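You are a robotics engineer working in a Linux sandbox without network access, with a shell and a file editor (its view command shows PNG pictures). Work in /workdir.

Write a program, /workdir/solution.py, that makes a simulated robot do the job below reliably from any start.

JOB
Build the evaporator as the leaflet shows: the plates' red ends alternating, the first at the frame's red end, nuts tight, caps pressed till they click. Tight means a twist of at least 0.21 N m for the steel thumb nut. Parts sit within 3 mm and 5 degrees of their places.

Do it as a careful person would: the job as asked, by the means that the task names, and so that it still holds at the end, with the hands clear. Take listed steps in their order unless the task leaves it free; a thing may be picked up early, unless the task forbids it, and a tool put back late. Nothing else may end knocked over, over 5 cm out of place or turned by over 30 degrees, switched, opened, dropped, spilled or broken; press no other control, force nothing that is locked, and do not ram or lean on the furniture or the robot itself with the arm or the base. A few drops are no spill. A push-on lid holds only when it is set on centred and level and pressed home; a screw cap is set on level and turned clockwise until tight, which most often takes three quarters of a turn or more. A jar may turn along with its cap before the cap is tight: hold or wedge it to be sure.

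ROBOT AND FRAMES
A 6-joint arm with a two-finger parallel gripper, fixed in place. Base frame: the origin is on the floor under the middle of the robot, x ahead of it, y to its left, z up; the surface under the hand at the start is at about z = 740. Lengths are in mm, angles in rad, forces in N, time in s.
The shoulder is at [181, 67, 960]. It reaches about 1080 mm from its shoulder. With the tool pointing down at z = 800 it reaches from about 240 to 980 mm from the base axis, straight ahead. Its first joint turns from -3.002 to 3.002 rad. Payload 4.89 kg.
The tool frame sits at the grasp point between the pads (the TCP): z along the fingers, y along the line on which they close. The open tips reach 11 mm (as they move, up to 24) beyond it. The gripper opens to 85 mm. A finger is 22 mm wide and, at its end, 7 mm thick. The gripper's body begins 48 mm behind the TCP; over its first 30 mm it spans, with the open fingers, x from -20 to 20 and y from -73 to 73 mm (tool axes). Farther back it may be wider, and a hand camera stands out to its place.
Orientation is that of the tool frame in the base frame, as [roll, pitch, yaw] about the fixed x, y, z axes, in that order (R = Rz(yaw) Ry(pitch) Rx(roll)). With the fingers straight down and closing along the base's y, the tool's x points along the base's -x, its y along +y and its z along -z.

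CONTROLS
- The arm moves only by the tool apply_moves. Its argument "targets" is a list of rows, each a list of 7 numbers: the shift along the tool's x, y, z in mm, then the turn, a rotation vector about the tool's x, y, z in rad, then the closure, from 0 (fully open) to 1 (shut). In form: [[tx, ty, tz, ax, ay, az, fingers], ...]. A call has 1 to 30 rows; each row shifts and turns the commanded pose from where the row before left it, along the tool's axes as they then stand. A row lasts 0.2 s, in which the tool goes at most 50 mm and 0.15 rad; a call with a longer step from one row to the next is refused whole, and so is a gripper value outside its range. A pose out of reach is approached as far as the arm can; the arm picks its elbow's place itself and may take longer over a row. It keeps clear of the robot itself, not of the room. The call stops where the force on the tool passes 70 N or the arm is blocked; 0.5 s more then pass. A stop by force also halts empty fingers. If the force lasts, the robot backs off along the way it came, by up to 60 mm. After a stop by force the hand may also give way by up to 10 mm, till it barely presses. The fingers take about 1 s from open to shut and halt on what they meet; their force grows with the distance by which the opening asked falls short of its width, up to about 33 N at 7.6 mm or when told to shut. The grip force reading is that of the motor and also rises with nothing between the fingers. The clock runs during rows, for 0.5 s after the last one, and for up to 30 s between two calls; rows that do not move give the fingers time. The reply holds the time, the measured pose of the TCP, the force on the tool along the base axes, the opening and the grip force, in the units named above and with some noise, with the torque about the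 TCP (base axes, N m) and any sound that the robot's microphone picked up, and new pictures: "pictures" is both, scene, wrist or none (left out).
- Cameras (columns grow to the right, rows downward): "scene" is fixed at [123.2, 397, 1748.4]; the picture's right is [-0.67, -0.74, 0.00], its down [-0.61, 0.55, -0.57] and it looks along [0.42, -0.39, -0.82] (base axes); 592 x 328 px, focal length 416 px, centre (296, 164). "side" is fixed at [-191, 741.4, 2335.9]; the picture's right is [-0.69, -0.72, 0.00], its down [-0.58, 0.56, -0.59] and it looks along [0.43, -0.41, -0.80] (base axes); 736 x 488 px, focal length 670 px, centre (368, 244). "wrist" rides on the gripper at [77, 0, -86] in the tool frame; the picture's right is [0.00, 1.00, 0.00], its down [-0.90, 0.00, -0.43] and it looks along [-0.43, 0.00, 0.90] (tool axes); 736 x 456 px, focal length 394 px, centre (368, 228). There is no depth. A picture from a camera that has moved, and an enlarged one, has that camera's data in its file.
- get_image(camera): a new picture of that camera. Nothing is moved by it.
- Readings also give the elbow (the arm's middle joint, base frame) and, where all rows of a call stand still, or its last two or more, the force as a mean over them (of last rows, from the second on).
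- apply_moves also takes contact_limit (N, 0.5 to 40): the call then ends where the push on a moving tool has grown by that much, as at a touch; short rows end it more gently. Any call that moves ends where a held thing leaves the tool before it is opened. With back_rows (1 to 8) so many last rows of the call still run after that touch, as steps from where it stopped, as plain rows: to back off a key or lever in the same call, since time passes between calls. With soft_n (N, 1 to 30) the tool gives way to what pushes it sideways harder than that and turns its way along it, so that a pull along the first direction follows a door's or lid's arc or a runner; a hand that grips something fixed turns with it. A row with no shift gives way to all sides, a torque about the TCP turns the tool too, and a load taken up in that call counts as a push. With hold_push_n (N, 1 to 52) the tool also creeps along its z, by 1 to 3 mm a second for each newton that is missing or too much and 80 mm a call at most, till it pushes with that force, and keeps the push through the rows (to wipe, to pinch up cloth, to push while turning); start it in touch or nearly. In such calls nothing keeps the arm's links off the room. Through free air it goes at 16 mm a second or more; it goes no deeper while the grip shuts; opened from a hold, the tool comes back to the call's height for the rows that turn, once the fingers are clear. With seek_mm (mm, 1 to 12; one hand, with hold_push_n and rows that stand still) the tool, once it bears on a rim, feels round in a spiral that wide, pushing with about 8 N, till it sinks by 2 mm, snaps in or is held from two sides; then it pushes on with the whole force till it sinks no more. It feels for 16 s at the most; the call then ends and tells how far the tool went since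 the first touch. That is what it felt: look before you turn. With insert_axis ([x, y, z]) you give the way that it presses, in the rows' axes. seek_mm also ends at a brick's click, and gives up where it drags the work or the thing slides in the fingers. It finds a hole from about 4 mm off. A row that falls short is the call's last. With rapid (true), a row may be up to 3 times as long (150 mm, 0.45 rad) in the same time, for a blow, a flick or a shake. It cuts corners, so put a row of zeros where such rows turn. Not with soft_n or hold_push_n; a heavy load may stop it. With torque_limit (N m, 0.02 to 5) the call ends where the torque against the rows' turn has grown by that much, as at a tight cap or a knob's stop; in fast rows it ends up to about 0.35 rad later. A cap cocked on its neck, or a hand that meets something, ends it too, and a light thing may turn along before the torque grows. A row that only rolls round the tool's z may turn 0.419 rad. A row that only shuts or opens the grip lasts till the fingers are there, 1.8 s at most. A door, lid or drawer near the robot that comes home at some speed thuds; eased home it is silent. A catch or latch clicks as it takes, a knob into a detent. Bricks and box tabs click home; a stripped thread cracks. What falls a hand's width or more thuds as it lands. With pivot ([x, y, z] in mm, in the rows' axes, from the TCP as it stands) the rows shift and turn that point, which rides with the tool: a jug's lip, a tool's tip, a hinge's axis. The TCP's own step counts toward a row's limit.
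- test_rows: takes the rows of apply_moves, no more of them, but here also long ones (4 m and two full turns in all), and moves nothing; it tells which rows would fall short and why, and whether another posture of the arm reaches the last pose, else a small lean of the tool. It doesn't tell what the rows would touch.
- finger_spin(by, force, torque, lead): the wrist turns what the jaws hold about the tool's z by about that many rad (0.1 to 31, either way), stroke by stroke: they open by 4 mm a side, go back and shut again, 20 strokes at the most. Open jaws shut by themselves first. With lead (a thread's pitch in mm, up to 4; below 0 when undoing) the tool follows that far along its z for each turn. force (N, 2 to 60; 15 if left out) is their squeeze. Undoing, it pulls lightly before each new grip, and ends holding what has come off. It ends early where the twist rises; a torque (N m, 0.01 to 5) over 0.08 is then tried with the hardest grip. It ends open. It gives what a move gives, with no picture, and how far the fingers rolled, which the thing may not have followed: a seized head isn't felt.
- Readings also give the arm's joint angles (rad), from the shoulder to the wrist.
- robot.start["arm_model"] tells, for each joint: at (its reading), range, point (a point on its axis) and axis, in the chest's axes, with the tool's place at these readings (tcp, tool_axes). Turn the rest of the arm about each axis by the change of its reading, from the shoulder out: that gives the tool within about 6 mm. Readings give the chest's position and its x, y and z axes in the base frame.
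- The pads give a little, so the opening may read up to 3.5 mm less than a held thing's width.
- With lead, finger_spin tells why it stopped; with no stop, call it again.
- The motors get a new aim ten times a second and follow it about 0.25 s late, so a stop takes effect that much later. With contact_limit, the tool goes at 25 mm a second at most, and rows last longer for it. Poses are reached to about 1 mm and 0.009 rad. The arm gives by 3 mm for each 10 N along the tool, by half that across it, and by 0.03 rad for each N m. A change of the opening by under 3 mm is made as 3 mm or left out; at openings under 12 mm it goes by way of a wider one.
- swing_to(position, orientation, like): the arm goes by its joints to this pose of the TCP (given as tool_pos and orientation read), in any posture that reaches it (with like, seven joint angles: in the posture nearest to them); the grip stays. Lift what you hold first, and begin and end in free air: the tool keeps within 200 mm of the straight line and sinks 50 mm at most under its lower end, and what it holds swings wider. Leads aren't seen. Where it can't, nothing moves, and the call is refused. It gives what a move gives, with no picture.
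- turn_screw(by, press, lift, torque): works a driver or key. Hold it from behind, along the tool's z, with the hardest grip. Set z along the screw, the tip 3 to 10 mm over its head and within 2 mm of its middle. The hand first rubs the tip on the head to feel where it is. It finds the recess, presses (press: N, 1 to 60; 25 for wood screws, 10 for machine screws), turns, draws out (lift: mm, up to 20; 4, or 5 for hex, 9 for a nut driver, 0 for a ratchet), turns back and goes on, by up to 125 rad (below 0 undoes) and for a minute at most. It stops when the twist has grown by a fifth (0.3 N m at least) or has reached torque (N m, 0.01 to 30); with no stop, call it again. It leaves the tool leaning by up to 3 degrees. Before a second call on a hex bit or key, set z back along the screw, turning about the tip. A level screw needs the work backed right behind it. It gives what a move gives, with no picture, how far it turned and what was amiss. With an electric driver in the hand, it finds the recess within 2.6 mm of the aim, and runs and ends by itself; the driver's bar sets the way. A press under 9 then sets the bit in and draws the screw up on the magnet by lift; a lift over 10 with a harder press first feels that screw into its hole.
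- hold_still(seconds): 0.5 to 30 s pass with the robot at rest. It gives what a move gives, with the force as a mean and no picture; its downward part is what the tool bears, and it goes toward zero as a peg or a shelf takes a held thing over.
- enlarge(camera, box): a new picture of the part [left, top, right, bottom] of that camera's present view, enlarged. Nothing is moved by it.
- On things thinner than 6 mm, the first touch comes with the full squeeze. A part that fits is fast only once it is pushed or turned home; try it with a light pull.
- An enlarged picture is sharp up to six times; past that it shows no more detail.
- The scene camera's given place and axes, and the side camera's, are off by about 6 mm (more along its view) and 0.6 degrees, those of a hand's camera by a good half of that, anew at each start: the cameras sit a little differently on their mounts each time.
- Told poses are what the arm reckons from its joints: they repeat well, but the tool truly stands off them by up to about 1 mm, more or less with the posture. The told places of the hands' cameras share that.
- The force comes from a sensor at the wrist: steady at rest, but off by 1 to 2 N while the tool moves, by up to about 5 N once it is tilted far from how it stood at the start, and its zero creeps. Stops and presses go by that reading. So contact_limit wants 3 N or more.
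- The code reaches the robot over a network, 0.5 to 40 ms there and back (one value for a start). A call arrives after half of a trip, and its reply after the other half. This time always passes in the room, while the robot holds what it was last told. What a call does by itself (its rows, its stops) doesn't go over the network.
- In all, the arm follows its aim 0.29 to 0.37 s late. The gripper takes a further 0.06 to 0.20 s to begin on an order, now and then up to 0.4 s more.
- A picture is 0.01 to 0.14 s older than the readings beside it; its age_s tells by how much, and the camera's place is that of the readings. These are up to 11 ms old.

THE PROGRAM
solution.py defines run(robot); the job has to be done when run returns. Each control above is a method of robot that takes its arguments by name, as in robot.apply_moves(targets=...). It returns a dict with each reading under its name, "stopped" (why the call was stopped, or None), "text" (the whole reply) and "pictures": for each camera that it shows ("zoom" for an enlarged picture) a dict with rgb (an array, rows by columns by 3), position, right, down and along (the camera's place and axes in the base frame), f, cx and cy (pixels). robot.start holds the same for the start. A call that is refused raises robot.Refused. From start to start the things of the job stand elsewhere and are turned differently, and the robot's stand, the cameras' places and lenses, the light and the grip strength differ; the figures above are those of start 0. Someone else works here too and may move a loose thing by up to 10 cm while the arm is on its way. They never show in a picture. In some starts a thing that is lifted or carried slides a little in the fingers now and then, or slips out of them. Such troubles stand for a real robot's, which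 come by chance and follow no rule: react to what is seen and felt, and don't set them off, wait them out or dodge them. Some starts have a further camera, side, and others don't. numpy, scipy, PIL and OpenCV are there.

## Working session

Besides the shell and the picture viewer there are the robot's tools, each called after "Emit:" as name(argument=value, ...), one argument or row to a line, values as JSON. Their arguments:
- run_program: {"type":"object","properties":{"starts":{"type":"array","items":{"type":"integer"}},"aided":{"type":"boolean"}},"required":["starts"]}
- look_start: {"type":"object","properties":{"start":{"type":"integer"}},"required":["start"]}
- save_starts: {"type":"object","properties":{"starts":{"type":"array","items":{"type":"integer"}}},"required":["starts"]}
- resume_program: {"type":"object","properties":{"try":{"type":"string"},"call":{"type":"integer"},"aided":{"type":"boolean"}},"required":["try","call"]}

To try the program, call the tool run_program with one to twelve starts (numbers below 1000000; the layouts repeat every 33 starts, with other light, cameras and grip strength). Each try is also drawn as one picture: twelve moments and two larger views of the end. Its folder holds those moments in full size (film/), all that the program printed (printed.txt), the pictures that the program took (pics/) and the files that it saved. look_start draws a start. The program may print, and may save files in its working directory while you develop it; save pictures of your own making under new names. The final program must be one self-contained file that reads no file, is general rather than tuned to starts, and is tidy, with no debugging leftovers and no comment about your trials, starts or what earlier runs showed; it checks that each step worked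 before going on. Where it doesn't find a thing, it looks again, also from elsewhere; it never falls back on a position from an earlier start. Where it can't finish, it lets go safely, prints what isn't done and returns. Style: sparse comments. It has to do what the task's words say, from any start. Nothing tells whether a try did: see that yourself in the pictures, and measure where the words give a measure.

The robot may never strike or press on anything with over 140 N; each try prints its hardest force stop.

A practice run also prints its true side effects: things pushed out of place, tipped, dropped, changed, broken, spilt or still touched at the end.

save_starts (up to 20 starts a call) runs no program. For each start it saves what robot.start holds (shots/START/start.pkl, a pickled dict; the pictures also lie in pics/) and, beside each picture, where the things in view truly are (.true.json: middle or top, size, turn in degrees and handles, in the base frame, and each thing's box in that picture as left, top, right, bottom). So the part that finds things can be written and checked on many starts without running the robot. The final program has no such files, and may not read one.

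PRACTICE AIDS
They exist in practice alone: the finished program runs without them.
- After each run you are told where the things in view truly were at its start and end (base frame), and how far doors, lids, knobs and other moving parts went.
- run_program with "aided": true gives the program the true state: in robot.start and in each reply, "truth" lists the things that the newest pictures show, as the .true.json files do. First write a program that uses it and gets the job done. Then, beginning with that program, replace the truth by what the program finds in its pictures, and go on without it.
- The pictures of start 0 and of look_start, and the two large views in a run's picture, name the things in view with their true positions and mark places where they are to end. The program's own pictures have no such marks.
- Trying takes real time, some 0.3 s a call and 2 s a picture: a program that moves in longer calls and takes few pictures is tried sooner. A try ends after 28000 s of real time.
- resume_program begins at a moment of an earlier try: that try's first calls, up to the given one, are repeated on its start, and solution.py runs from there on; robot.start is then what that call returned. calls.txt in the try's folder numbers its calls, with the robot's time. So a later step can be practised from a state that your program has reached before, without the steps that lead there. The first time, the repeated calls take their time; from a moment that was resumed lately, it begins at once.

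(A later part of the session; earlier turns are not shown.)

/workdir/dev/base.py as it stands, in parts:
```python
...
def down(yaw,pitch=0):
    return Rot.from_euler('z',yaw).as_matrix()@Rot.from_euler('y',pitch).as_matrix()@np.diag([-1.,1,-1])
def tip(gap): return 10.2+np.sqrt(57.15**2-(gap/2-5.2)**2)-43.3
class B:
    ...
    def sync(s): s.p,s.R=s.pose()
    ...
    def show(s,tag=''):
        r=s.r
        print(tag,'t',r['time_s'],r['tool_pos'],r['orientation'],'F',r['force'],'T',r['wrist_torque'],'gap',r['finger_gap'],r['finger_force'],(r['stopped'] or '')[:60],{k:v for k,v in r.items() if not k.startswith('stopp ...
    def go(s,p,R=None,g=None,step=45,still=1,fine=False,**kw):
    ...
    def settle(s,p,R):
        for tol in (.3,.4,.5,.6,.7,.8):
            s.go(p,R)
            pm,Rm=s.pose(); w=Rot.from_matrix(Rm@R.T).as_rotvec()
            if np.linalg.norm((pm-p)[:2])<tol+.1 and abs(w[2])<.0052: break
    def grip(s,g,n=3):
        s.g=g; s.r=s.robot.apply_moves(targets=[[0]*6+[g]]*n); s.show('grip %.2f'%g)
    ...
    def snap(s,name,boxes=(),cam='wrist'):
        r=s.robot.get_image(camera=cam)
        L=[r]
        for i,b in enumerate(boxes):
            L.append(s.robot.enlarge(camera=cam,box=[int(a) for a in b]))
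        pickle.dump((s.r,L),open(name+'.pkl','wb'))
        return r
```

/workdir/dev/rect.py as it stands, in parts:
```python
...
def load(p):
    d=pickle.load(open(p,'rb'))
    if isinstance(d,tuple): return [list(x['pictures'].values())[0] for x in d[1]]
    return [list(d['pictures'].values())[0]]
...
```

View /workdir/m1.png

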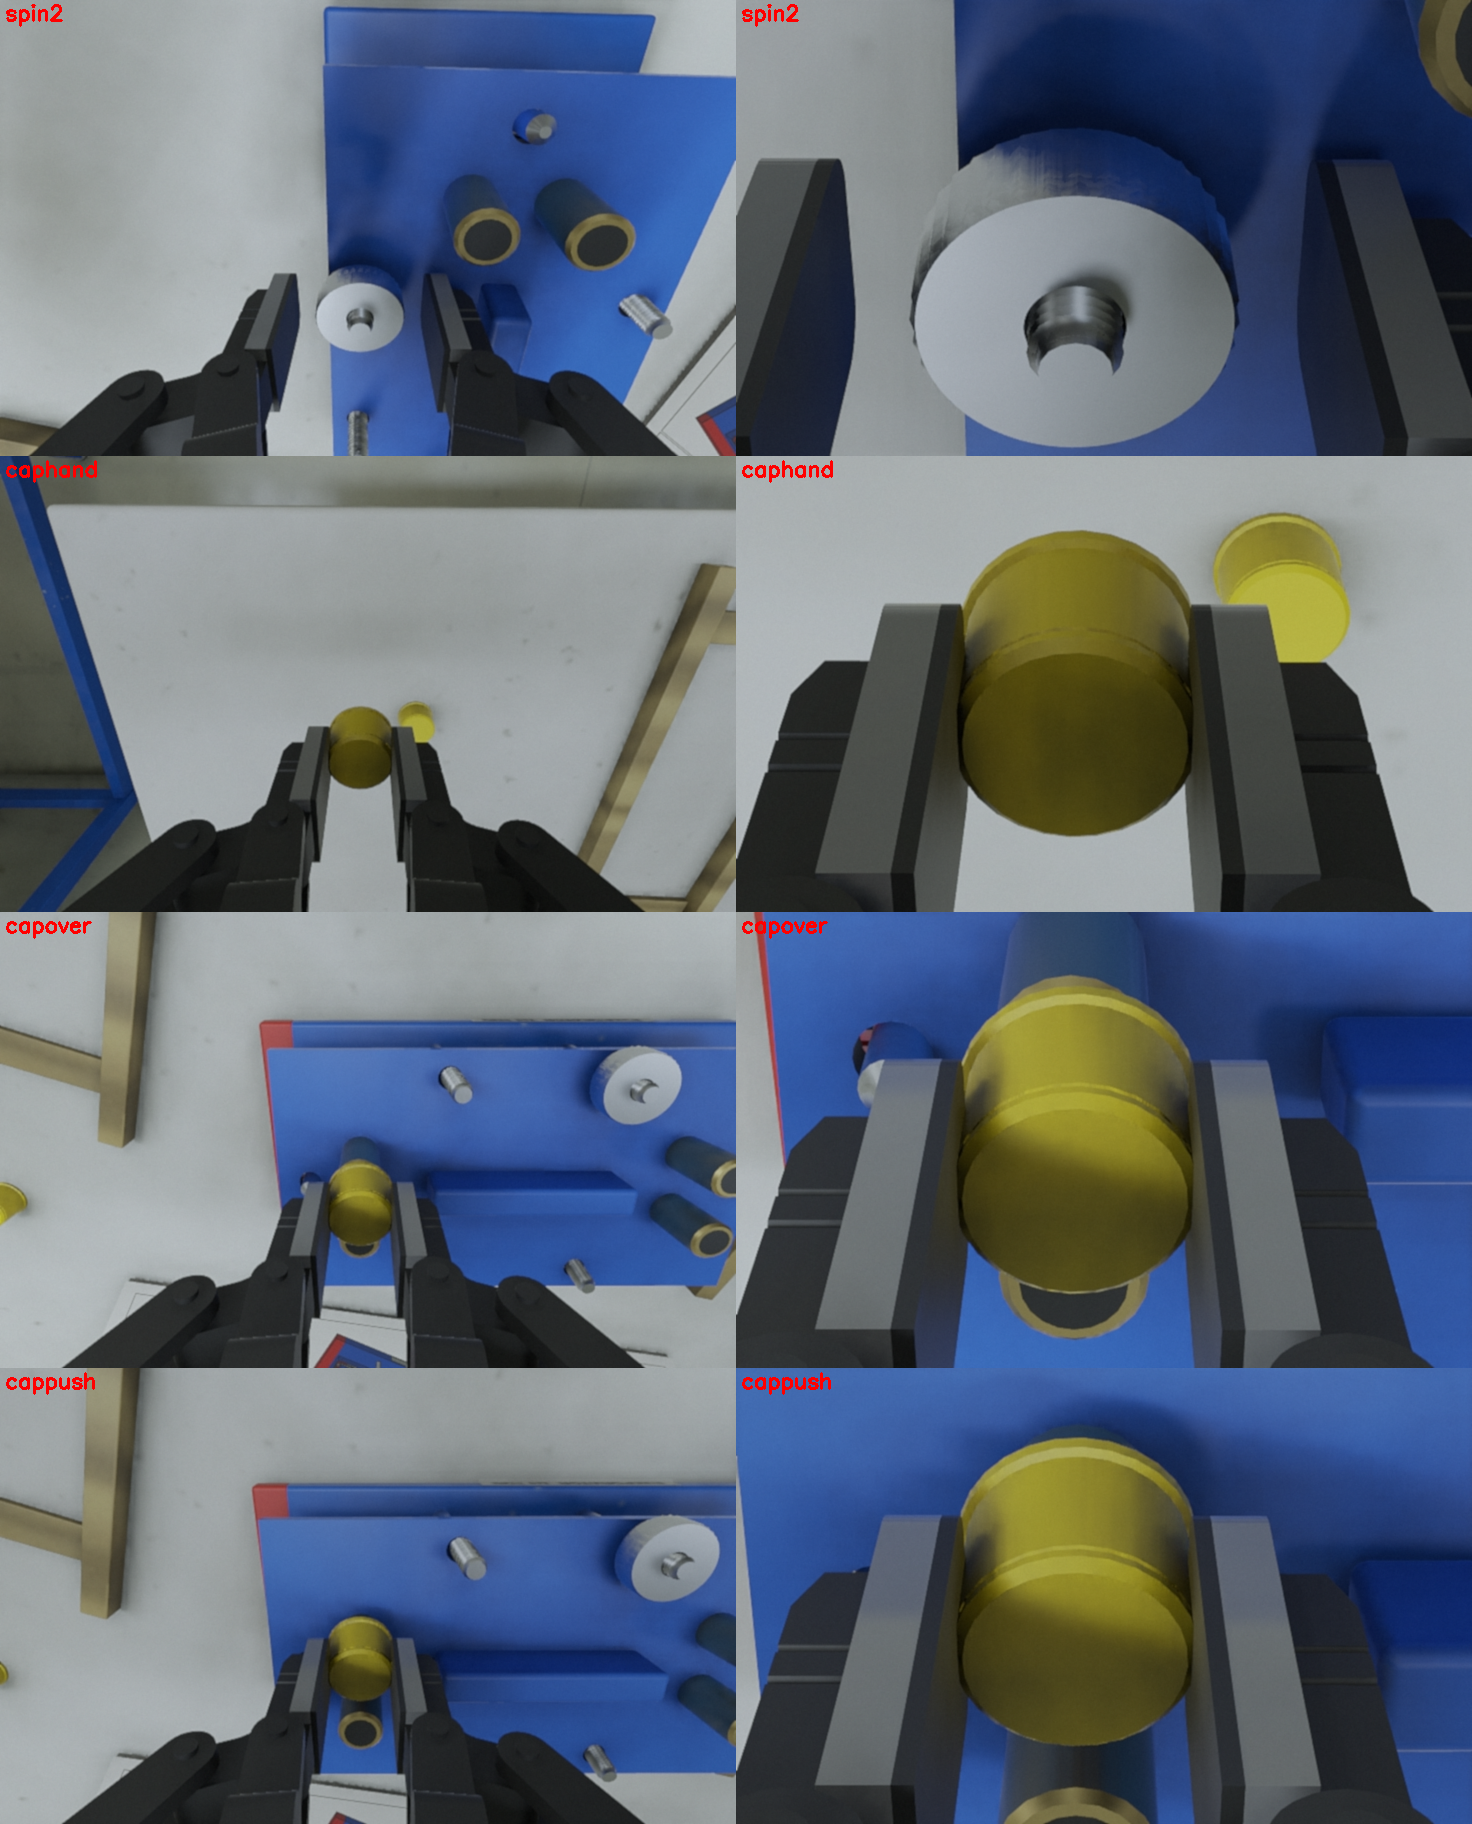

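```bash
cd /workdir && cat dev/e6.py && cat runs/008_start0/printed.txt | cut -c1-260 | tail -60 && cat runs/009_start0/printed.txt | cut -c1-400
```

```text
def run(robot):
    b=B(robot,1.0)
    F=np.array([672.39,-93.12,0]); fy=np.radians(-74.92)
    Rf=Rot.from_euler('z',fy).as_matrix()
    b.grip(0.6)
    b.go(F+[0,0,920],step=25)
    b.snap('cover')
    b.go(F+[0,0,920],down(0),g=0.45)
    b.go([600,369,900],down(0))
    b.go([600,359,800],down(0,-0.8))
    b.snap('nutobl',[(284,230,452,334)])
    b.go([598,291,900],down(0))
    b.go([598,291,820],down(0))
    b.snap('nutpre',[(300,170,436,254)])
    b.go([598.3,291,790]); b.settle([598.3,291,743+tip(27)],down(0))
    b.grip(1.0)
    b.go([598,291,880],step=25,still=3)
    b.snap('nuthand',[(268,230,468,354)])
    S=F+Rf@[-33,-46,0]
    b.go(S+[0,0,880])
    b.settle(S+[0,0,821+3+3+tip(27)],down(0))
    b.snap('nutover',[(268,230,468,354)])
    b.go(S+[0,0,830],step=3,contact_limit=5)
    b.grip(1.0)
    b.snap('nutdown',[(268,230,468,354)])
    for i in range(2):
        b.r=robot.finger_spin(by=12,lead=1.25,torque=0.3)
        print(b.r['text']); b.sync()
        b.snap(f'spin{i}',[(268,230,468,354)])
grip 0.60 t 248.4 [672.7, -93.2, 828.1] [3.142, 0.002, 1.831] F [0.6, -0.1, 0.2] T [0.0, 0.08, 0.01] gap 33.6 0.1  {'mean force': [0.38, 0.15, -0.08]}
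go [672.4 -93.1 920. ] t 250.1 [672.1, -93.1, 920.4] [3.142, 0.002, 1.831] F [-0.2, -0.7, 0.5] T [0.09, -0.03, 0.0] gap 33.6 0.1  {}
go [672.4 -93.1 920. ] t 252.9 [671.7, -92.9, 919.5] [3.14, 0.002, -3.14] F [-0.1, -0.3, 0.1] T [0.02, 0.0, 0.01] gap 46.4 0.1  {}
go [600. 369. 900.] t 255.9 [599.2, 368.7, 902.0] [3.141, 0.002, 3.141] F [0.1, -0.8, 0.6] T [0.11, -0.01, 0.0] gap 46.4 0.2  {}
go [600. 359. 800.] t 258.0 [600.1, 359.0, 800.2] [3.136, 0.798, -3.14] F [0.8, -0.9, 2.0] T [0.08, 0.25, 0.09] gap 46.4 0.1  {}
go [598. 291. 900.] t 260.1 [597.9, 291.5, 900.4] [-3.141, 0.0, -3.138] F [0.2, -0.4, 0.5] T [0.04, 0.02, 0.01] gap 46.4 0.1  {}
go [598. 291. 820.] t 261.3 [598.1, 291.1, 819.7] [-3.141, 0.0, -3.138] F [-0.5, -0.3, 1.1] T [0.04, -0.07, 0.01] gap 46.4 0.0  {}
go [598.3 291.  790. ] t 262.4 [598.0, 291.0, 790.4] [-3.141, 0.0, -3.138] F [0.4, 0.2, 0.2] T [-0.04, 0.06, 0.01] gap 46.4 0.1  {}
go [598.3 291.  766.4] t 263.4 [598.5, 291.3, 766.3] [3.141, 0.002, 3.136] F [-0.1, 0.2, 0.8] T [-0.04, -0.01, 0.02] gap 46.4 0.0  {}
go [598.3 291.  766.4] t 264.4 [598.5, 291.3, 766.4] [3.141, 0.002, 3.136] F [0.0, 0.2, 0.8] T [-0.05, 0.01, 0.02] gap 46.4 0.1  {}
go [598.3 291.  766.4] t 265.5 [598.5, 291.3, 766.4] [-3.141, 0.002, -3.138] F [-0.3, -0.2, 1.0] T [0.02, -0.04, 0.02] gap 46.4 0.1  {}
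grip 1.00 t 267.3 [598.4, 290.9, 766.5] [-3.141, 0.002, -3.138] F [0.1, -0.8, 0.2] T [0.05, 0.01, 0.01] gap 27.5 32.8  {'mean force': [-0.07, -0.46, 0.63]}
go [598. 291. 880.] t 269.6 [597.8, 290.7, 880.0] [-3.141, 0.002, -3.138] F [-0.4, 0.1, -0.4] T [-0.01, -0.06, -0.01] gap 27.5 32.7  {'mean force': [-0.42, -0.15, -0.21]}
go [619.4 -73.2 880. ] t 272.2 [618.6, -74.1, 879.6] [-3.141, 0.002, -3.138] F [0.4, 0.9, 0.1] T [-0.14, 0.06, 0.0] gap 27.5 32.7  {}
go [619.4 -73.2 850.4] t 273.3 [618.9, -73.3, 850.0] [3.14, -0.002, 3.136] F [-0.3, 0.6, 0.4] T [-0.09, -0.05, 0.01] gap 27.5 32.5  {}
go [619.4 -73.2 850.4] t 274.3 [619.0, -73.3, 850.0] [3.14, -0.002, -3.138] F [-0.3, 0.1, 0.0] T [-0.04, -0.06, 0.01] gap 27.5 32.8  {}
go [619.4 -73.2 830. ] t 276.4 [619.1, -73.3, 834.3] [3.14, -0.002, -3.138] F [0.0, -0.1, 0.8] T [0.0, -0.03, 0.02] gap 27.5 32.4 stopped in row 8: the force on the tool changed by as much a {}
grip 1.00 t 277.6 [619.1, -73.3, 834.3] [3.14, -0.002, -3.14] F [-0.1, 0.2, 0.4] T [-0.04, -0.04, -0.01] gap 27.5 32.9  {'mean force': [0.22, 0.16, 0.54]}
time_s: 319.7
tool_pos: [618.7, -73.2, 831.9]
orientation: [3.135, -0.008, 0.576]
force: [-0.5, 0.5, 1.1]
mean force: [-0.39, 0.33, 0.5]
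wrist_torque: [-0.09, -0.08, 0.0]
finger_gap: 41.6
finger_force: 0.1
joint angles: [-0.372, 0.405, 0.0, 1.953, 2.368, 1.569, 2.196]
elbow: [219.1, -54.0, 1351.0]
chest position: [-0.0, 0.1, 959.9]
chest axes: [[1.0, 0.0, 0.0], [0.0, 1.0, 0.0], [0.0, 0.0, 1.0]]
fingers rolled: 12.008
strokes: 5
time_s: 370.6
tool_pos: [618.1, -73.4, 829.2]
orientation: [3.123, 0.0, 1.147]
force: [-0.1, 0.3, 0.6]
mean force: [-0.05, -0.01, 0.61]
wrist_torque: [-0.05, -0.03, 0.01]
finger_gap: 41.3
finger_force: 0.1
joint angles: [-0.372, 0.408, 0.0, 1.962, 2.388, 1.571, 1.623]
elbow: [219.9, -55.0, 1349.9]
chest position: [-0.0, 0.1, 959.9]
chest axes: [[1.0, 0.0, 0.0], [0.0, 1.0, 0.0], [0.0, 0.0, 1.0]]
fingers rolled: 12.008
strokes: 5
time_s: 433.1
tool_pos: [618.4, -73.2, 825.4]
orientation: [3.124, 0.023, 1.852]
force: [-0.3, 0.1, 0.9]
mean force: [-0.51, 0.32, 0.88]
wrist_torque: [-0.04, -0.04, 0.0]
finger_gap: 41.6
finger_force: 0.0
joint angles: [-0.367, 0.414, 0.0, 1.969, 2.412, 1.58, 0.922]
elbow: [222.2, -54.9, 1349.0]
chest position: [-0.0, 0.1, 959.9]
chest axes: [[1.0, 0.0, 0.0], [0.0, 1.0, 0.0], [0.0, 0.0, 1.0]]
fingers rolled: 14.992
strokes: 6 43.83463382720947
grip 1.00 t 435.0 [618.4, -73.2, 825.4] [3.124, 0.023, 1.852] F [-0.5, 0.1, 0.7] T [-0.02, -0.03, 0.0] gap 26.9 32.4  {'mean force': [-0.63, 0.14, 0.94]}
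rows t 436.1 [618.4, -73.2, 825.4] [3.126, 0.023, 1.826] F [-0.8, 0.2, 0.8] T [-0.01, -0.1, 0.04] gap 26.9 33.8  {}
rows t 437.1 [618.4, -73.2, 825.4] [3.126, 0.023, 1.791] F [-0.7, -0.1, 1.0] T [0.02, -0.1, 0.05] gap 26.9 33.2  {}
rows t 438.1 [618.4, -73.2, 825.4] [3.126, 0.023, 1.765] F [0.1, 0.1, 0.8] T [-0.02, 0.01, 0.04] gap 26.9 32.6  {}
rows t 439.2 [618.4, -73.2, 825.4] [3.124, 0.023, 1.73] F [0.6, 0.2, 1.1] T [-0.17, 0.2, 0.05] gap 26.9 32.8  {}
rows t 440.2 [618.4, -73.2, 825.4] [3.124, 0.023, 1.705] F [1.0, -0.1, 0.5] T [-0.01, 0.32, 0.04] gap 26.9 33.1  {}
rows t 441.2 [618.4, -73.2, 825.4] [3.124, 0.021, 1.669] F [1.0, -0.2, 0.5] T [0.01, 0.33, 0.06] gap 26.9 33.4  {}
grip 0.50 t 442.9 [618.5, -73.3, 825.5] [3.115, 0.023, 1.669] F [0.4, -0.1, 1.8] T [0.02, 0.05, 0.01] gap 42.4 0.0  {'mean force': [0.5, -0.23, 1.09]}
go [618.4 -73.2 895.4] t 444.3 [617.4, -73.4, 895.4] [3.115, 0.023, 1.669] F [-0.5, -0.3, 0.2] T [0.03, -0.08, -0.01] gap 42.9 0.2  {}
go [617.9 -73.3 895.4] t 447.3 [617.8, -73.3, 895.3] [3.14, 0.008, -3.14] F [-0.3, 0.0, 0.5] T [0.0, -0.05, 0.0] gap 42.9 0.1  {}
go [ 452. -581.  900.] t 450.7 [452.4, -581.4, 899.4] [-3.14, 0.005, 3.142] F [0.1, 0.3, 0.5] T [-0.06, 0.01, 0.0] gap 42.9 0.1  {}
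go [ 452. -581.  820.] t 451.9 [452.1, -581.4, 819.2] [-3.141, 0.005, 3.142] F [-0.2, 0.0, 1.0] T [-0.02, -0.04, 0.01] gap 42.4 0.1  {}
go [ 452.2 -581.   790. ] t 453.0 [452.6, -580.5, 790.4] [3.138, 0.0, 3.142] F [-0.2, 1.0, 1.2] T [-0.17, -0.05, 0.01] gap 42.9 0.0  {}
go [ 452.2 -581.   772.8] t 454.1 [452.2, -580.9, 772.3] [3.138, 0.0, 3.142] F [-0.1, 0.2, 1.2] T [-0.04, -0.02, 0.02] gap 42.9 0.1  {}
grip 1.00 t 455.9 [452.2, -580.9, 772.3] [3.138, 0.0, -3.14] F [-0.4, 0.1, 1.3] T [-0.03, -0.06, 0.02] gap 21.6 32.9  {'mean force': [-0.08, 0.07, 0.87]}
go [ 452. -581.  880.] t 458.1 [452.3, -581.1, 880.1] [3.138, 0.0, -3.14] F [-1.0, -1.0, 0.3] T [0.13, -0.15, 0.0] gap 21.6 33.1  {'mean force': [-0.59, -0.24, 0.61]}
go [ 677.3 -163.3  890. ] t 461.2 [677.5, -162.1, 889.5] [-3.14, 0.002, -2.884] F [-0.1, -0.5, 0.5] T [0.05, -0.03, 0.0] gap 21.6 32.6  {}
go [ 677.3 -163.3  863.8] t 462.2 [677.7, -163.4, 863.2] [-3.14, 0.0, -2.884] F [-0.6, 0.1, 0.6] T [-0.02, -0.09, 0.02] gap 21.6 32.8  {}
go [ 677.3 -163.3  863.8] t 463.3 [677.8, -163.5, 863.4] [-3.14, 0.0, -2.884] F [-0.4, -0.4, 0.6] T [0.03, -0.07, 0.01] gap 21.6 32.2  {}
go [ 677.3 -163.3  863.8] t 464.3 [677.0, -163.0, 864.1] [-3.14, 0.0, -2.884] F [-0.3, 0.0, 0.0] T [-0.02, -0.04, 0.0] gap 21.6 32.9  {}
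go [ 677.3 -163.3  835. ] t 465.9 [676.5, -163.9, 858.2] [-3.138, -0.002, -2.883] F [-0.9, -1.1, 1.4] T [0.03, 0.09, 0.0] gap 21.6 32.8 stopped in row 5: the force on the tool changed by as much a {}
grip 1.00 t 467.1 [676.5, -163.9, 858.5] [-3.138, 0.0, -2.883] F [-0.1, -1.1, 1.4] T [0.09, 0.07, 0.0] gap 21.6 33.3  {'mean force': [-0.86, -1.06, 1.54]}
rows t 468.4 [676.3, -163.8, 856.4] [-3.138, -0.002, -2.883] F [-1.1, -1.0, 1.2] T [-0.01, 0.09, -0.01] gap 21.6 32.8  {'mean force': [-1.05, -0.79, 1.52]}
rows t 469.6 [676.3, -163.6, 855.7] [-3.138, -0.003, -2.883] F [-2.0, -1.9, 1.8] T [-0.03, 0.15, 0.0] gap 21.6 33.0  {'mean force': [-2.2, -1.95, 2.06]}
rows t 470.8 [676.3, -163.8, 853.8] [-3.138, -0.002, -2.883] F [-1.3, -1.1, 1.0] T [-0.01, 0.05, 0.0] gap 21.6 32.7  {'mean force': [-1.3, -1.04, 1.5]}
rows t 472.1 [676.4, -163.5, 852.9] [-3.138, -0.003, -2.883] F [-2.5, -2.1, 1.6] T [-0.04, 0.06, 0.0] gap 21.6 32.8  {'mean force': [-2.07, -2.1, 2.0]}
rows t 473.3 [676.3, -163.8, 851.0] [-3.138, 0.0, -2.883] F [-0.8, -1.2, 1.3] T [-0.01, 0.07, 0.01] gap 21.6 32.7  {'mean force': [-0.89, -1.26, 1.79]}
rows t 474.5 [676.1, -163.8, 849.5] [-3.138, -0.002, -2.883] F [-2.1, -2.4, 1.8] T [-0.05, 0.03, 0.02] gap 21.6 33.4  {'mean force': [-1.97, -2.14, 2.6]}
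rows t 475.8 [676.4, -163.7, 848.4] [-3.137, -0.002, -2.883] F [-1.8, -2.5, 2.8] T [-0.06, 0.06, 0.01] gap 21.6 32.8  {'mean force': [-2.1, -2.32, 3.37]}
rows t 477.0 [676.3, -163.6, 847.7] [-3.138, 0.0, -2.883] F [-2.3, -2.4, 4.6] T [-0.04, 0.05, 0.01] gap 21.6 33.2  {'mean force': [-2.43, -2.2, 4.66]}
73.21482443809509
```

```bash
cd /workdir && python3 dump.py 0 2>/dev/null | head -40; cat dump.py; cat dev/e5.py
```

```text
== 0 [367.0, -277.5, 1077.9] [3.141, 0.0, -3.141] [-0.0, 0.1, 959.9] ['scene', 'wrist', 'side'] 394 [ 123.2  397.  1748.4]
   blue pressure plate [210.0, 114.0, 32.0] [740.0, 772.0] [(475, -86, -86)]
   channel plate [200.0, 56.0, 4.0] [754.0, 758.0] [(465, 155, -89), (446, -332, -95), (548, 155, -89), (529, -337, -96), (631, 155, -89), (612, -343, -95), (714, 155, -89), (695, -348, -96)]
   evaporator frame [240.0, 120.0, 81.0] [740.0, 821.0] [(672, -93, -75)]
   steel thumb nut [28.0, 27.0, 15.0] [740.0, 755.0] [(544, 369, -76), (598, 291, -84), (643, 359, -44), (830, 405, -66)]
   yellow port cap [22.0, 22.0, 18.0] [740.0, 758.0] [(452, -581, 139), (624, -499, -95)]
== 1 [548.7, -238.6, 1070.6] [3.141, 0.002, -3.142] [-0.1, -0.0, 959.9] ['scene', 'wrist', 'side'] 394 [-336.3 -649.  1569.6]
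   blue pressure plate [210.0, 114.0, 32.0] [740.0, 772.0] [(315, -475, 62)]
   channel plate [200.0, 56.0, 4.0] [754.0, 758.0] [(485, -210, -135), (120, -614, -137), (543, -270, -136), (179, -673, -138), (600, -330, -135), (237, -733, -137), (658, -389, -136), (295, -792, -138)]
   evaporator frame [240.0, 120.0, 81.0] [740.0, 821.0] [(447, -580, -138)]
   steel thumb nut [28.0, 27.0, 15.0] [740.0, 755.0] [(605, -99, 99), (657, -179, 173), (719, -220, 28), (788, -267, 114)]
   yellow port cap [22.0, 22.0, 18.0] [740.0, 758.0] [(-9, -739, -94), (9, -687, 134)]
== 2 [566.3, -271.5, 999.0] [-3.141, 0.0, -3.142] [0.0, -0.0, 960.0] ['scene', 'wrist', 'side'] 394 [-295.8 -638.1 1587.5]
   blue pressure plate [210.0, 114.0, 32.0] [740.0, 772.0] [(306, -406, -135)]
   channel plate [200.0, 56.0, 4.0] [754.0, 758.0] [(509, -219, -134), (155, -599, -131), (568, -278, -134), (219, -652, -132), (626, -337, -134), (283, -705, -131), (685, -395, -134), (347, -758, -132)]
   evaporator frame [240.0, 120.0, 81.0] [740.0, 821.0] [(455, -512, 43)]
   steel thumb nut [28.0, 27.0, 15.0] [740.0, 755.0] [(738, -135, 167), (721, -239, 59), (811, -183, 170), (855, -366, -107)]
   yellow port cap [22.0, 22.0, 18.0] [740.0, 758.0] [(15, -722, -17), (83, -758, 155)]
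== 3 [253.3, -439.2, 987.3] [3.141, 0.0, 3.141] [-0.0, 0.0, 960.1] ['scene', 'wrist', 'side'] 394 [ 212.6 -296.4 1873.5]
   blue pressure plate [210.0, 114.0, 32.0] [740.0, 772.0] [(395, -482, -126)]
   channel plate [200.0, 56.0, 4.0] [754.0, 758.0] [(518, -261, -124), (172, -618, -135), (585, -309, -125), (232, -676, -136), (653, -358, -124), (291, -734, -135), (720, -406, -125), (351, -791, -136)]
   evaporator frame [240.0, 120.0, 81.0] [740.0, 821.0] [(522, -605, -138)]
   steel thumb nut [28.0, 27.0, 15.0] [740.0, 755.0] [(735, -207, 125), (921, -257, 107), (795, -245, -72), (877, -483, -134)]
   yellow port cap [22.0, 22.0, 18.0] [740.0, 758.0] [(144, -863, -160), (205, -831, -116)]
== 4 [-38.8, -559.3, 1033.2] [3.141, 0.0, 3.141] [-0.1, 0.0, 959.9] ['scene', 'wrist', 'side'] 394 [ 437.7  497.  1419.6]
   blue pressure plate [210.0, 114.0, 32.0] [740.0, 772.0] [(374, -352, 41)]
   channel plate [200.0, 56.0, 4.0] [754.0, 758.0] [(510, -134, -133), (146, -484, -138), (569, -193, -134), (202, -544, -139), (628, -251, -133), (259, -605, -138), (687, -309, -134), (316, -666, -139)]
   evaporator frame [240.0, 120.0, 81.0] [740.0, 821.0] [(474, -464, -139)]
   steel thumb nut [28.0, 27.0, 15.0] [740.0, 755.0] [(678, -48, -47), (762, -184, -34), (826, -246, 108), (935, -224, -34)]
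   yellow port cap [22.0, 22.0, 18.0] [740.0, 758.0] [(140, -672, -49), (111, -780, -66)]
== 5 [563.5, -298.2, 1022.3] [3.141, -0.002, 3.14] [-0.1, 0.2, 960.0] ['scene', 'wrist', 'side'] 394 [-272.5 -673.4 1648. ]
   blue pressure plate [210.0, 114.0, 32.0] [740.0, 772.0] [(359, -395, -135)]
   channel plate [200.0, 56.0, 4.0] [754.0, 758.0] [(511, -217, -132), (145, -571, -136), (571, -274, -133), (203, -630, -137), (632, -331, -132), (261, -689, -136), (692, -388, -133), (320, -748, -137)]
   evaporator frame [240.0, 120.0, 81.0] [740.0, 821.0] [(463, -546, -127)]
   steel thumb nut [28.0, 27.0, 15.0] [740.0, 755.0] [(638, -50, 66), (712, -174, 5), (888, -247, -96), (866, -402, -179)]
   yellow port cap [22.0, 22.0, 18.0] [740.0, 758.0] [(149, -763, 153), (80, -843, -24)]
== 6 [348.1, -288.4, 1084.5] [-3.141, 0.0, -3.14] [0.2, 0.1, 960.1] ['scene', 'wrist', 'side'] 394 [-418.2 -928.5 1748.6]
   blue pressure plate [210.0, 114.0, 32.0] [740.0, 772.0] [(371, -301, -129)]
   channel plate [200.0, 56.0, 4.0] [754.0, 758.0] [(539, -96, -134), (209, -491, -143), (597, -156, -135), (261, -556, -144), (655, -216, -134), (313, -621, -143), (712, -275, -135), (364, -686, -144)]
   evaporator frame [240.0, 120.0, 81.0] [740.0, 821.0] [(501, -438, -147)]
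import pickle, json, glob
for s in range(33):
    d=pickle.load(open(f'shots/{s}/start.pkl','rb'))
    th={}
    for f in glob.glob(f'shots/{s}/pics/*.true.json'):
        for t in json.load(open(f))['things']:
            th[(t['name'],tuple(t['centre']))]=t
    print('==',s,d['tool_pos'],d['orientation'],d['chest position'],list(d['pictures']),round(d['pictures']['wrist']['f']),d['pictures']['scene']['position'])
    names=sorted(set(k[0] for k in th))
    for n in names:
        L=[t for k,t in th.items() if k[0]==n]
        print('  ',n,L[0]['size'],L[0]['foot_top_z'],[(int(t['centre'][0]),int(t['centre'][1]),int(t['yaw'])) for t in L])
def run(robot):
    b=B(robot)
    b.go([560,-93,950],down(0),g=0.18)
    F=np.array([672.39,-93.12,0]); fy=np.radians(-74.92)
    for k,(x,y,a) in enumerate([(465.2,155.05,-88.54),(548.2,155.0,-89),(631.2,155,-88.5),(714.2,155,-89),(446.2,-332,-95),(529.2,-337,-96),(612.2,-343,-95),(695.2,-348,-96)]):
        a=np.radians(a)
        b.go([x,y,900],down(a))
        b.snap(f'pre{k}')
        z=754-3+tip(56)
        b.go([x,y,z+20]); b.settle([x,y,z],down(a))
        b.grip(1.0,3)
        b.go([x,y,870],step=25)
        R=down(fy+np.pi*(k%2))
        b.go(F+[0,0,870],down(0 if k%2 else a))
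        b.go(F+[0,0,870],R)
        b.settle(F+[0,0,842],R)
        b.snap(f'over{k}')
        b.go(F+[0,0,770],step=5,contact_limit=5)
        b.grip(0.18)
        b.go(F+[0,0,900],step=25)
        b.snap(f'after{k}')
        b.go(F+[0,0,900],down(0))
    a=np.radians(-85.93); P=np.array([475.23,-86,0])
    b.go(P+[0,0,880],down(a),g=0.6)
    b.snap('ppre')
    b.go(P+[0,0,800]); b.settle(P+[0,0,748+tip(11)],down(a))
    b.grip(1.0,3)
    b.go(P+[0,0,880],step=20,still=3)
    b.snap('plift')
    b.go(F+[-140,-38,880],down(fy),step=25)
    b.snap('pside')
    b.go(F+[0,0,880],down(fy),step=25)
    b.settle(F+[0,0,858],down(fy))
    b.snap('pover')
    b.go(F+[0,0,815],step=5,contact_limit=6)
    b.grip(1.0,3)
    b.snap('pdown')
```

```bash
cd /workdir && cat > dev/e8.py <<'EOF'
import time
def truth(robot,tag):
    r=robot.get_image(camera='scene')
    T=r.get('truth') or []
    if isinstance(T,dict): T=T.get('things',T)
    print(tag,[(t['name'][:10],t['centre'],t['yaw'],t['size']) for t in T if 'nut' in t['name'] or 'press' in t['name'] or 'frame' in t['name']])
def spin(b,by,torque=0.3):
    t=time.time()
    b.r=b.robot.finger_spin(by=by,lead=1.25,torque=torque); b.sync(); b.g=1-b.r['finger_gap']/85.3
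    b.show('spin %.0f (%.0fs)'%(by,time.time()-t)); print('   ',repr(b.r['stopped']),b.r['text'].split('\n')[13:])
def run(robot):
    b=B(robot,0.51)
    F=np.array([672.39,-93.12,0]); fy=np.radians(-74.92)
    Rf=Rot.from_euler('z',fy).as_matrix()
    truth(robot,'start')
    spin(b,4)
    b.go(b.p+[0,0,60],step=25); b.go(b.p,down(0),g=0.45)
    studs=[(-33,-46),(33,46),(33,-46),(-33,46)]
    for (x,y),s in zip([(643,359),(544,369),(830,405)],studs[1:]):
        b.go([x,y,880],down(0),g=0.45)
        b.go([x,y,790]); b.settle([x,y,743+tip(27)],down(0))
        b.grip(1.0)
        b.go([x,y,880],step=25,still=3)
        S=F+Rf@[*s,0]
        b.go(S+[0,0,880])
        b.settle(S+[0,0,821+3+3+tip(27)],down(0))
        b.snap('over%d%d'%s,[(268,230,468,354)])
        b.go(S+[0,0,830],step=3,contact_limit=5)
        spin(b,28)
        truth(robot,'run down')
        b.go(b.p+[0,0,60],step=25); b.go(b.p,down(0),g=0.45)
    for k in range(2):
        for s in studs:
            S=F+Rf@[*s,0]
            b.go(S+[0,0,880],down(0),g=0.45)
            b.go(S+[0,0,850]); b.settle(S+[0,0,828.5],down(0))
            spin(b,8)
            truth(robot,'tighten')
            b.go(b.p+[0,0,60],step=25); b.go(b.p,down(0),g=0.45)
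    b.snap('end')
EOF
cat dev/base.py dev/e8.py > solution.py
```

```text
(no output)
```

Emit:
resume_program(
  try="runs/008_start0",
  call=194,
  aided=true,
)

```text
start 0: the program ran to its end; ended at 694 s after 158 calls; force stops 0; side effects: none; picture: runs/010_start0/film.png
truly, at the start (base frame, mm): evaporator frame middle [672.0, -93.0, 780.0], turned -75.0 degrees; channel plate middle [465.0, 155.0, 756.0], turned -89.0 degrees; channel plate middle [446.0, -332.0, 756.0], turned -95.0 degrees; channel plate middle [548.0, 155.0, 756.0], turned -89.0 degrees; channel plate middle [529.0, -337.0, 756.0], turned -96.0 degrees; channel plate middle [631.0, 155.0, 756.0], turned -89.0 degrees; channel plate middle [612.0, -343.0, 756.0], turned -95.0 degrees; channel plate middle [714.0, 155.0, 756.0], turned -89.0 degrees; channel plate middle [695.0, -348.0, 756.0], turned -96.0 degrees; blue pressure plate middle [475.0, -86.0, 756.0], turned -86.0 degrees; steel thumb nut middle [544.0, 369.0, 748.0], turned -76.0 degrees; steel thumb nut middle [598.0, 291.0, 748.0], turned -84.0 degrees; steel thumb nut middle [643.0, 359.0, 748.0], turned -44.0 degrees; steel thumb nut middle [830.0, 405.0, 748.0], turned -66.0 degrees; yellow port cap middle [452.0, -581.0, 749.0], turned 139.0 degrees; yellow port cap middle [624.0, -499.0, 749.0], turned -95.0 degrees
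truly, at the end (base frame, mm): evaporator frame middle [672.0, -93.0, 780.0], turned -75.0 degrees; blue pressure plate middle [672.0, -93.0, 812.0], turned -75.0 degrees; steel thumb nut middle [636.0, -137.0, 812.0], turned -74.0 degrees; steel thumb nut middle [619.0, -73.0, 810.0], turned 118.0 degrees; steel thumb nut middle [725.0, -113.0, 812.0], turned -28.0 degrees; steel thumb nut middle [830.0, 405.0, 748.0], turned -66.0 degrees; yellow port cap middle [452.0, -581.0, 749.0], turned 139.0 degrees; yellow port cap middle [624.0, -499.0, 749.0], turned -95.0 degrees; yellow port cap middle [508.0, -546.0, 749.0], turned -133.0 degrees; yellow port cap middle [799.0, -367.0, 749.0], turned -31.0 degrees
685.0 [403.3, -12.3, 1227.5] [-2.89, 0.0, -0.553] F [0.4, -0.4, -0.4] T [0.06, 0.04, 0.03] gap 47.2 0.1  {'out of reach, approached as far as the arm can': 'row 1 (row 1: joint 6 at its end (1 is at the shoulder); short by 41.0 mm and 0.122 rad)'}
go [708.2 -49.3 828.5] t 685.8 [403.5, -12.3, 1226.7] [-2.89, 0.0, -0.553] F [0.7, -0.2, -0.6] T [0.04, 0.06, 0.02] gap 47.2 0.1  {'out of reach, approached as far as the arm can': 'row 1 (row 1: joint 6 at its end (1 is at the shoulder); short by 41.0 mm and 0.122 rad)'}
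go [708.2 -49.3 828.5] t 686.8 [402.5, -11.5, 1225.7] [-2.89, 0.0, -0.56] F [0.9, -0.5, -0.3] T [0.08, 0.09, 0.03] gap 47.2 0.0  {'out of reach, approached as far as the arm can': 'row 1 (row 1: joint 6 at its end (1 is at the shoulder); short by 41.0 mm and 0.122 rad)'}
go [708.2 -49.3 828.5] t 687.6 [402.4, -11.7, 1224.7] [-2.89, 0.0, -0.562] F [0.8, -0.6, 0.1] T [0.07, 0.09, 0.03] gap 47.2 0.0  {'out of reach, approached as far as the arm can': 'row 1 (row 1: joint 6 at its end (1 is at the shoulder); short by 41.0 mm and 0.122 rad)'}
go [708.2 -49.3 828.5] t 688.5 [401.9, -11.0, 1223.7] [-2.88, -0.002, -0.562] F [1.0, -0.9, 0.0] T [0.11, 0.12, 0.06] gap 47.2 0.1  {'out of reach, approached as far as the arm can': 'row 1 (row 1: joint 6 at its end (1 is at the shoulder); short by 41.0 mm and 0.122 rad)'}
spin 8 (1s) t 691.2 [401.9, -11.0, 1223.7] [-2.88, -0.002, -0.562] F [1.2, -1.1, 0.1] T [0.13, 0.15, 0.07] gap 0.0 26.5 the jaws are shut, and hold nothing {'mean force': [1.23, -0.92, 0.05], 'fingers rolled': 0.0, 'strokes': 0}
    'the jaws are shut, and hold nothing' ['strokes: 0', 'stopped: the jaws are shut, and hold nothing']
tighten [('evaporator', [672.0, -93.0, 780.0], -75.0, [240.0, 120.0, 81.0]), ('blue press', [672.0, -93.0, 812.0], -75.0, [210.0, 114.0, 32.0]), ('steel thum', [636.0, -137.0, 812.0], -74.0, [28.0, 27.0, 15.0]), ('steel thum', [619.0, -73.0, 810.0], 118.0, [28.0, 27.0, 15.0]), ('steel thum', [725.0, -113.0, 812.0], -28.0, [28.0, 27.0, 15.0]), ('steel thum', [830.0, 405.0, 748.0], -66.0, [28.0, 27.0, 15.0])]
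go [ 401.9  -11.  1283.7] t 692.7 [402.5, -10.7, 1284.0] [-2.881, -0.002, -0.562] F [-0.2, -0.3, 0.0] T [0.03, -0.06, -0.01] gap 0.0 27.1  {}
go [ 402.2  -10.8 1283.8] t 694.1 [402.2, -11.3, 1283.9] [-2.88, 0.0, -0.564] F [0.5, -0.5, 0.6] T [0.04, 0.06, 0.02] gap 46.4 0.1  {'out of reach, approached as far as the arm can': 'row 1 (row 1: joint 6 at its end (1 is at the shoulder); short by 1.0 mm and 0.14 rad)'}
```

```bash
cd /workdir && grep -n "spin\|run down\|start" runs/010_start0/printed.txt | cut -c1-330 | head -24; python3 - <<'EOF'
import pickle,numpy as np,json,glob
d=pickle.load(open('shots/0/start.pkl','rb'))
print(d.keys()); print(d['arm_model'])
for s in range(33):
    d=pickle.load(open(f'shots/{s}/start.pkl','rb'))
    p=d['pictures']['scene']; C=np.array(p['position']); a=np.array(p['along'])
    X=C+a*(740-C[2])/a[2]
    for f in glob.glob(f'shots/{s}/pics/*.true.json'):
        for t in json.load(open(f))['things']:
            if 'frame' in t['name']: F=t['centre']
    print(s,X[:2].round(),F[:2],(X[:2]-F[:2]).round(),np.round(d['joint angles'],2))
EOF
```

```text
1:start [('evaporator', [672.0, -93.0, 780.0], -75.0, [240.0, 120.0, 81.0]), ('blue press', [673.0, -93.0, 812.0], -75.0, [210.0, 114.0, 32.0]), ('steel thum', [544.0, 369.0, 748.0], -76.0, [28.0, 27.0, 15.0]), ('steel thum', [619.0, -73.0, 811.0], -15.0, [28.0, 27.0, 15.0]), ('steel thum', [643.0, 359.0, 748.0], -44.0, [28.0, 2
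2:spin 4 (13s) t 388.9 [618.7, -73.1, 828.9] [3.131, -0.016, 0.306] F [-0.2, -0.1, 1.1] T [0.0, -0.03, 0.01] gap 41.3 0.0  {'mean force': [0.01, -0.12, 0.31], 'fingers rolled': 3.997, 'strokes': 2}
18:spin 28 (41s) t 480.0 [724.7, -112.7, 830.2] [3.131, 0.003, 0.185] F [-0.3, -0.2, 0.6] T [0.02, -0.07, 0.01] gap 40.8 0.0  {'mean force': [-0.53, -0.26, 0.74], 'fingers rolled': 18.675, 'strokes': 7}
20:run down [('evaporator', [672.0, -93.0, 780.0], -75.0, [240.0, 120.0, 81.0]), ('blue press', [673.0, -93.0, 812.0], -75.0, [210.0, 114.0, 32.0]), ('steel thum', [544.0, 369.0, 748.0], -76.0, [28.0, 27.0, 15.0]), ('steel thum', [619.0, -73.0, 810.0], 118.0, [28.0, 27.0, 15.0]), ('steel thum', [725.0, -113.0, 812.0], -28.0, [28
31:spin 28 (46s) t 567.9 [635.7, -137.1, 830.2] [-3.135, -0.012, -0.001] F [0.4, -0.1, 0.5] T [0.0, 0.04, 0.0] gap 40.8 0.1  {'mean force': [0.34, 0.03, 0.36], 'fingers rolled': 18.85, 'strokes': 7}
33:run down [('evaporator', [672.0, -93.0, 780.0], -75.0, [240.0, 120.0, 81.0]), ('blue press', [672.0, -93.0, 812.0], -75.0, [210.0, 114.0, 32.0]), ('steel thum', [636.0, -137.0, 812.0], -74.0, [28.0, 27.0, 15.0]), ('steel thum', [619.0, -73.0, 810.0], 118.0, [28.0, 27.0, 15.0]), ('steel thum', [725.0, -113.0, 812.0], -28.0, [2
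54:spin 28 (0s) t 593.2 [437.2, -45.7, 821.2] [-3.096, -0.015, -0.438] F [0.1, 0.2, 0.5] T [-0.03, -0.02, 0.0] gap 0.0 23.8 the jaws are shut, and hold nothing {'mean force': [0.09, 0.03, 0.63], 'fingers rolled': 0.0, 'strokes': 0}
56:run down [('evaporator', [672.0, -93.0, 780.0], -75.0, [240.0, 120.0, 81.0]), ('blue press', [672.0, -93.0, 812.0], -75.0, [210.0, 114.0, 32.0]), ('steel thum', [636.0, -137.0, 812.0], -74.0, [28.0, 27.0, 15.0]), ('steel thum', [619.0, -73.0, 810.0], 118.0, [28.0, 27.0, 15.0]), ('steel thum', [725.0, -113.0, 812.0], -28.0, [2
67:spin 8 (1s) t 604.9 [430.4, -43.9, 878.1] [-3.061, -0.017, -0.457] F [0.3, 0.0, 1.1] T [-0.01, 0.04, 0.01] gap 0.0 22.2 the jaws are shut, and hold nothing {'mean force': [0.32, -0.08, 0.85], 'fingers rolled': 0.0, 'strokes': 0}
80:spin 8 (1s) t 617.2 [425.3, -39.0, 934.4] [-3.035, -0.012, -0.477] F [0.5, 0.4, 0.6] T [-0.07, 0.06, 0.01] gap 0.0 24.9 the jaws are shut, and hold nothing {'mean force': [0.56, 0.36, 0.89], 'fingers rolled': 0.0, 'strokes': 0}
93:spin 8 (1s) t 629.5 [422.6, -36.8, 986.6] [-3.011, -0.012, -0.492] F [0.9, -0.5, 0.3] T [0.04, 0.11, 0.03] gap 0.0 24.9 the jaws are shut, and hold nothing {'mean force': [0.62, -0.51, 0.46], 'fingers rolled': 0.0, 'strokes': 0}
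106:spin 8 (1s) t 641.8 [414.8, -31.5, 1037.9] [-2.983, -0.011, -0.51] F [0.2, -0.6, 0.8] T [0.06, 0.01, 0.02] gap 0.0 25.9 the jaws are shut, and hold nothing {'mean force': [0.14, -0.44, 0.92], 'fingers rolled': 0.0, 'strokes': 0}
119:spin 8 (1s) t 654.1 [410.3, -26.6, 1083.1] [-2.955, -0.008, -0.53] F [0.4, -0.3, 0.8] T [0.03, 0.03, 0.02] gap 0.0 26.7 the jaws are shut, and hold nothing {'mean force': [0.27, -0.57, 0.55], 'fingers rolled': 0.0, 'strokes': 0}
132:spin 8 (1s) t 666.4 [407.7, -21.9, 1134.4] [-2.932, -0.007, -0.537] F [0.4, 0.0, 0.6] T [-0.02, 0.04, 0.01] gap 0.0 23.2 the jaws are shut, and hold nothing {'mean force': [0.19, 0.23, 0.66], 'fingers rolled': 0.0, 'strokes': 0}
145:spin 8 (1s) t 678.7 [406.9, -17.5, 1179.5] [-2.908, -0.003, -0.552] F [0.5, -0.4, 0.9] T [0.01, 0.06, 0.02] gap 0.0 20.5 the jaws are shut, and hold nothing {'mean force': [0.37, -0.15, 0.46], 'fingers rolled': 0.0, 'strokes': 0}
158:spin 8 (1s) t 691.2 [401.9, -11.0, 1223.7] [-2.88, -0.002, -0.562] F [1.2, -1.1, 0.1] T [0.13, 0.15, 0.07] gap 0.0 26.5 the jaws are shut, and hold nothing {'mean force': [1.23, -0.92, 0.05], 'fingers rolled': 0.0, 'strokes': 0}
dict_keys(['stopped', 'text', 'time_s', 'tool_pos', 'orientation', 'force', 'wrist_torque', 'finger_gap', 'finger_force', 'joint angles', 'elbow', 'chest position', 'chest axes', 'pictures', 'arm_model'])
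{'at': [-1.06448, -0.22951, 0.0, 1.93766, 1.70833, 1.57115, -1.06395], 'range': [[-2.96706, 2.96706], [-1.65806, 1.95477], [0.0, 0.0], [0.03491, 2.86234], [-1.15192, 4.76475], [-2.96706, 2.96706], [-3.05433, 3.05433]], 'point': [[60.0, 0.0, 0.0], [180.7, 66.9, 0.0], [180.7, 66.9, 0.0], [19.2, 87.9, 413.9], [207.6, -251.6, 360.2], [318.6, -190.0, 360.2], [367.1, -277.5, 260.2]], 'axis': [[0.0, 0.0, 1.0], [0.8745, 0.485, 0.0], [0.0, 0.0, 0.0], [0.8745, 0.485, 0.0], [-0.8745, -0.485, 0.0], [-0.485, 0.8745, -0.0001], [-0.0003, -0.0003, -1.0]], 'slides': [False, False, False, False, False, False, False], 'tcp': [367.1, -277.6, 118.1], 'tool_axes': [[-1.0, 0.0005, 0.0003], [0.0005, 1.0, -0.0003], [-0.0003, -0.0003, -1.0]]}
0 [643. -78.] [672.0, -93.0] [-29.  15.] [-1.06 -0.23  0.    1.94  1.71  1.57 -1.06]
1 [ 357. -491.] [447.0, -580.0] [-90.  89.] [-0.7   0.1   0.    1.66  1.75  1.57 -0.7 ]
2 [ 377. -492.] [455.0, -512.0] [-78.  20.] [-0.73  0.22  0.    1.7   1.92  1.57 -0.73]
3 [ 502. -474.] [522.0, -605.0] [-20. 131.] [-1.44  0.    0.    1.98  1.98  1.57 -1.44]
4 [ 550. -490.] [474.0, -464.0] [ 76. -26.] [-1.98  0.18  0.    1.66  1.84  1.57 -1.98]
5 [ 505. -525.] [463.0, -546.0] [42. 21.] [-0.76  0.22  0.    1.63  1.85  1.57 -0.76]
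6 [ 523. -400.] [501.0, -438.0] [22. 38.] [-1.12 -0.25  0.    1.94  1.69  1.57 -1.12]
7 [ 405. -536.] [494.0, -548.0] [-89.  12.] [-0.67  0.12  0.    1.75  1.87  1.57 -0.67]
8 [ 476. -490.] [544.0, -544.0] [-68.  54.] [-0.99  0.22  0.    1.51  1.73  1.57 -0.99]
9 [ 614. -414.] [632.0, -413.0] [-18.  -1.] [-0.2   0.22  0.    1.72  1.94  1.57 -0.2 ]
10 [ 583. -421.] [600.0, -440.0] [-17.  19.] [-1.52 -0.14  0.    1.9   1.76  1.57 -1.52]
11 [ 611. -517.] [536.0, -534.0] [75. 17.] [-0.51 -0.15  0.    1.98  1.83  1.57 -0.52]
12 [ 610. -599.] [593.0, -582.0] [ 17. -17.] [-1.3   0.06  0.    1.71  1.77  1.57 -1.3 ]
13 [ 493. -347.] [560.0, -392.0] [-67.  45.] [-0.84 -0.09  0.    2.04  1.96  1.57 -0.84]
14 [ 401. -509.] [446.0, -520.0] [-45.  11.] [-1.12  0.03  0.    1.75  1.78  1.57 -1.12]
15 [ 523. -416.] [566.0, -420.0] [-43.   4.] [-0.4   0.11  0.    1.76  1.87  1.57 -0.4 ]
16 [ 606. -512.] [627.0, -544.0] [-21.  32.] [-1.83  0.24  0.    1.66  1.9   1.57 -1.83]
17 [ 499. -487.] [550.0, -548.0] [-51.  61.] [-1.94  0.2   0.    1.67  1.87  1.57 -1.94]
18 [ 548. -554.] [545.0, -623.0] [ 3. 69.] [-1.86  0.3   0.    1.44  1.74  1.57 -1.86]
19 [ 580. -434.] [585.0, -421.0] [ -5. -13.] [-0.62 -0.13  0.    1.86  1.73  1.57 -0.62]
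20 [ 477. -555.] [533.0, -597.0] [-56.  42.] [-1.73  0.33  0.    1.48  1.81  1.57 -1.73]
21 [ 501. -389.] [539.0, -463.0] [-38.  74.] [-1.3   0.02  0.    1.95  1.96  1.57 -1.3 ]
22 [ 558. -482.] [583.0, -529.0] [-25.  47.] [-1.13 -0.02  0.    1.92  1.89  1.57 -1.14]
23 [ 478. -447.] [461.0, -465.0] [17. 18.] [-0.67  0.08  0.    1.65  1.72  1.57 -0.67]
24 [ 644. -501.] [600.0, -537.0] [44. 36.] [-0.43  0.02  0.    1.84  1.86  1.57 -0.43]
25 [ 501. -520.] [476.0, -538.0] [25. 18.] [-1.11 -0.04  0.    1.92  1.87  1.57 -1.11]
26 [ 556. -433.] [676.0, -525.0] [-120.   92.] [-1.68 -0.17  0.    1.98  1.81  1.57 -1.68]
27 [ 410. -436.] [427.0, -498.0] [-17.  62.] [-1.09  0.03  0.    1.83  1.86  1.57 -1.09]
28 [ 575. -570.] [556.0, -556.0] [ 19. -14.] [-0.89 -0.14  0.    1.93  1.79  1.57 -0.89]
29 [ 407. -518.] [390.0, -535.0] [17. 17.] [-1.52 -0.01  0.    1.87  1.86  1.57 -1.52]
30 [ 527. -465.] [604.0, -524.0] [-77.  59.] [-1.3   0.07  0.    1.7   1.76  1.57 -1.3 ]
31 [ 396. -379.] [460.0, -450.0] [-64.  71.] [-2.    0.2   0.    1.72  1.92  1.57 -2.  ]
32 [ 646. -473.] [608.0, -551.0] [38. 78.] [-0.46  0.12  0.    1.71  1.83  1.57 -0.46]
```

```bash
cd /workdir && python3 - <<'EOF'
import pickle,cv2,numpy as np
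I=[]
for s in range(33):
    d=pickle.load(open(f'shots/{s}/start.pkl','rb'))
    im=cv2.resize(np.ascontiguousarray(d['pictures']['wrist']['rgb'][:,:,::-1]),(368,228),interpolation=cv2.INTER_AREA)
    cv2.putText(im,str(s),(5,20),0,.7,(0,0,255),2); I.append(im)
I+=[I[0]*0]*2
cv2.imwrite('m2.png',np.vstack([np.hstack(I[i:i+5]) for i in range(0,35,5)]))
EOF
```

```text
(no output)
```

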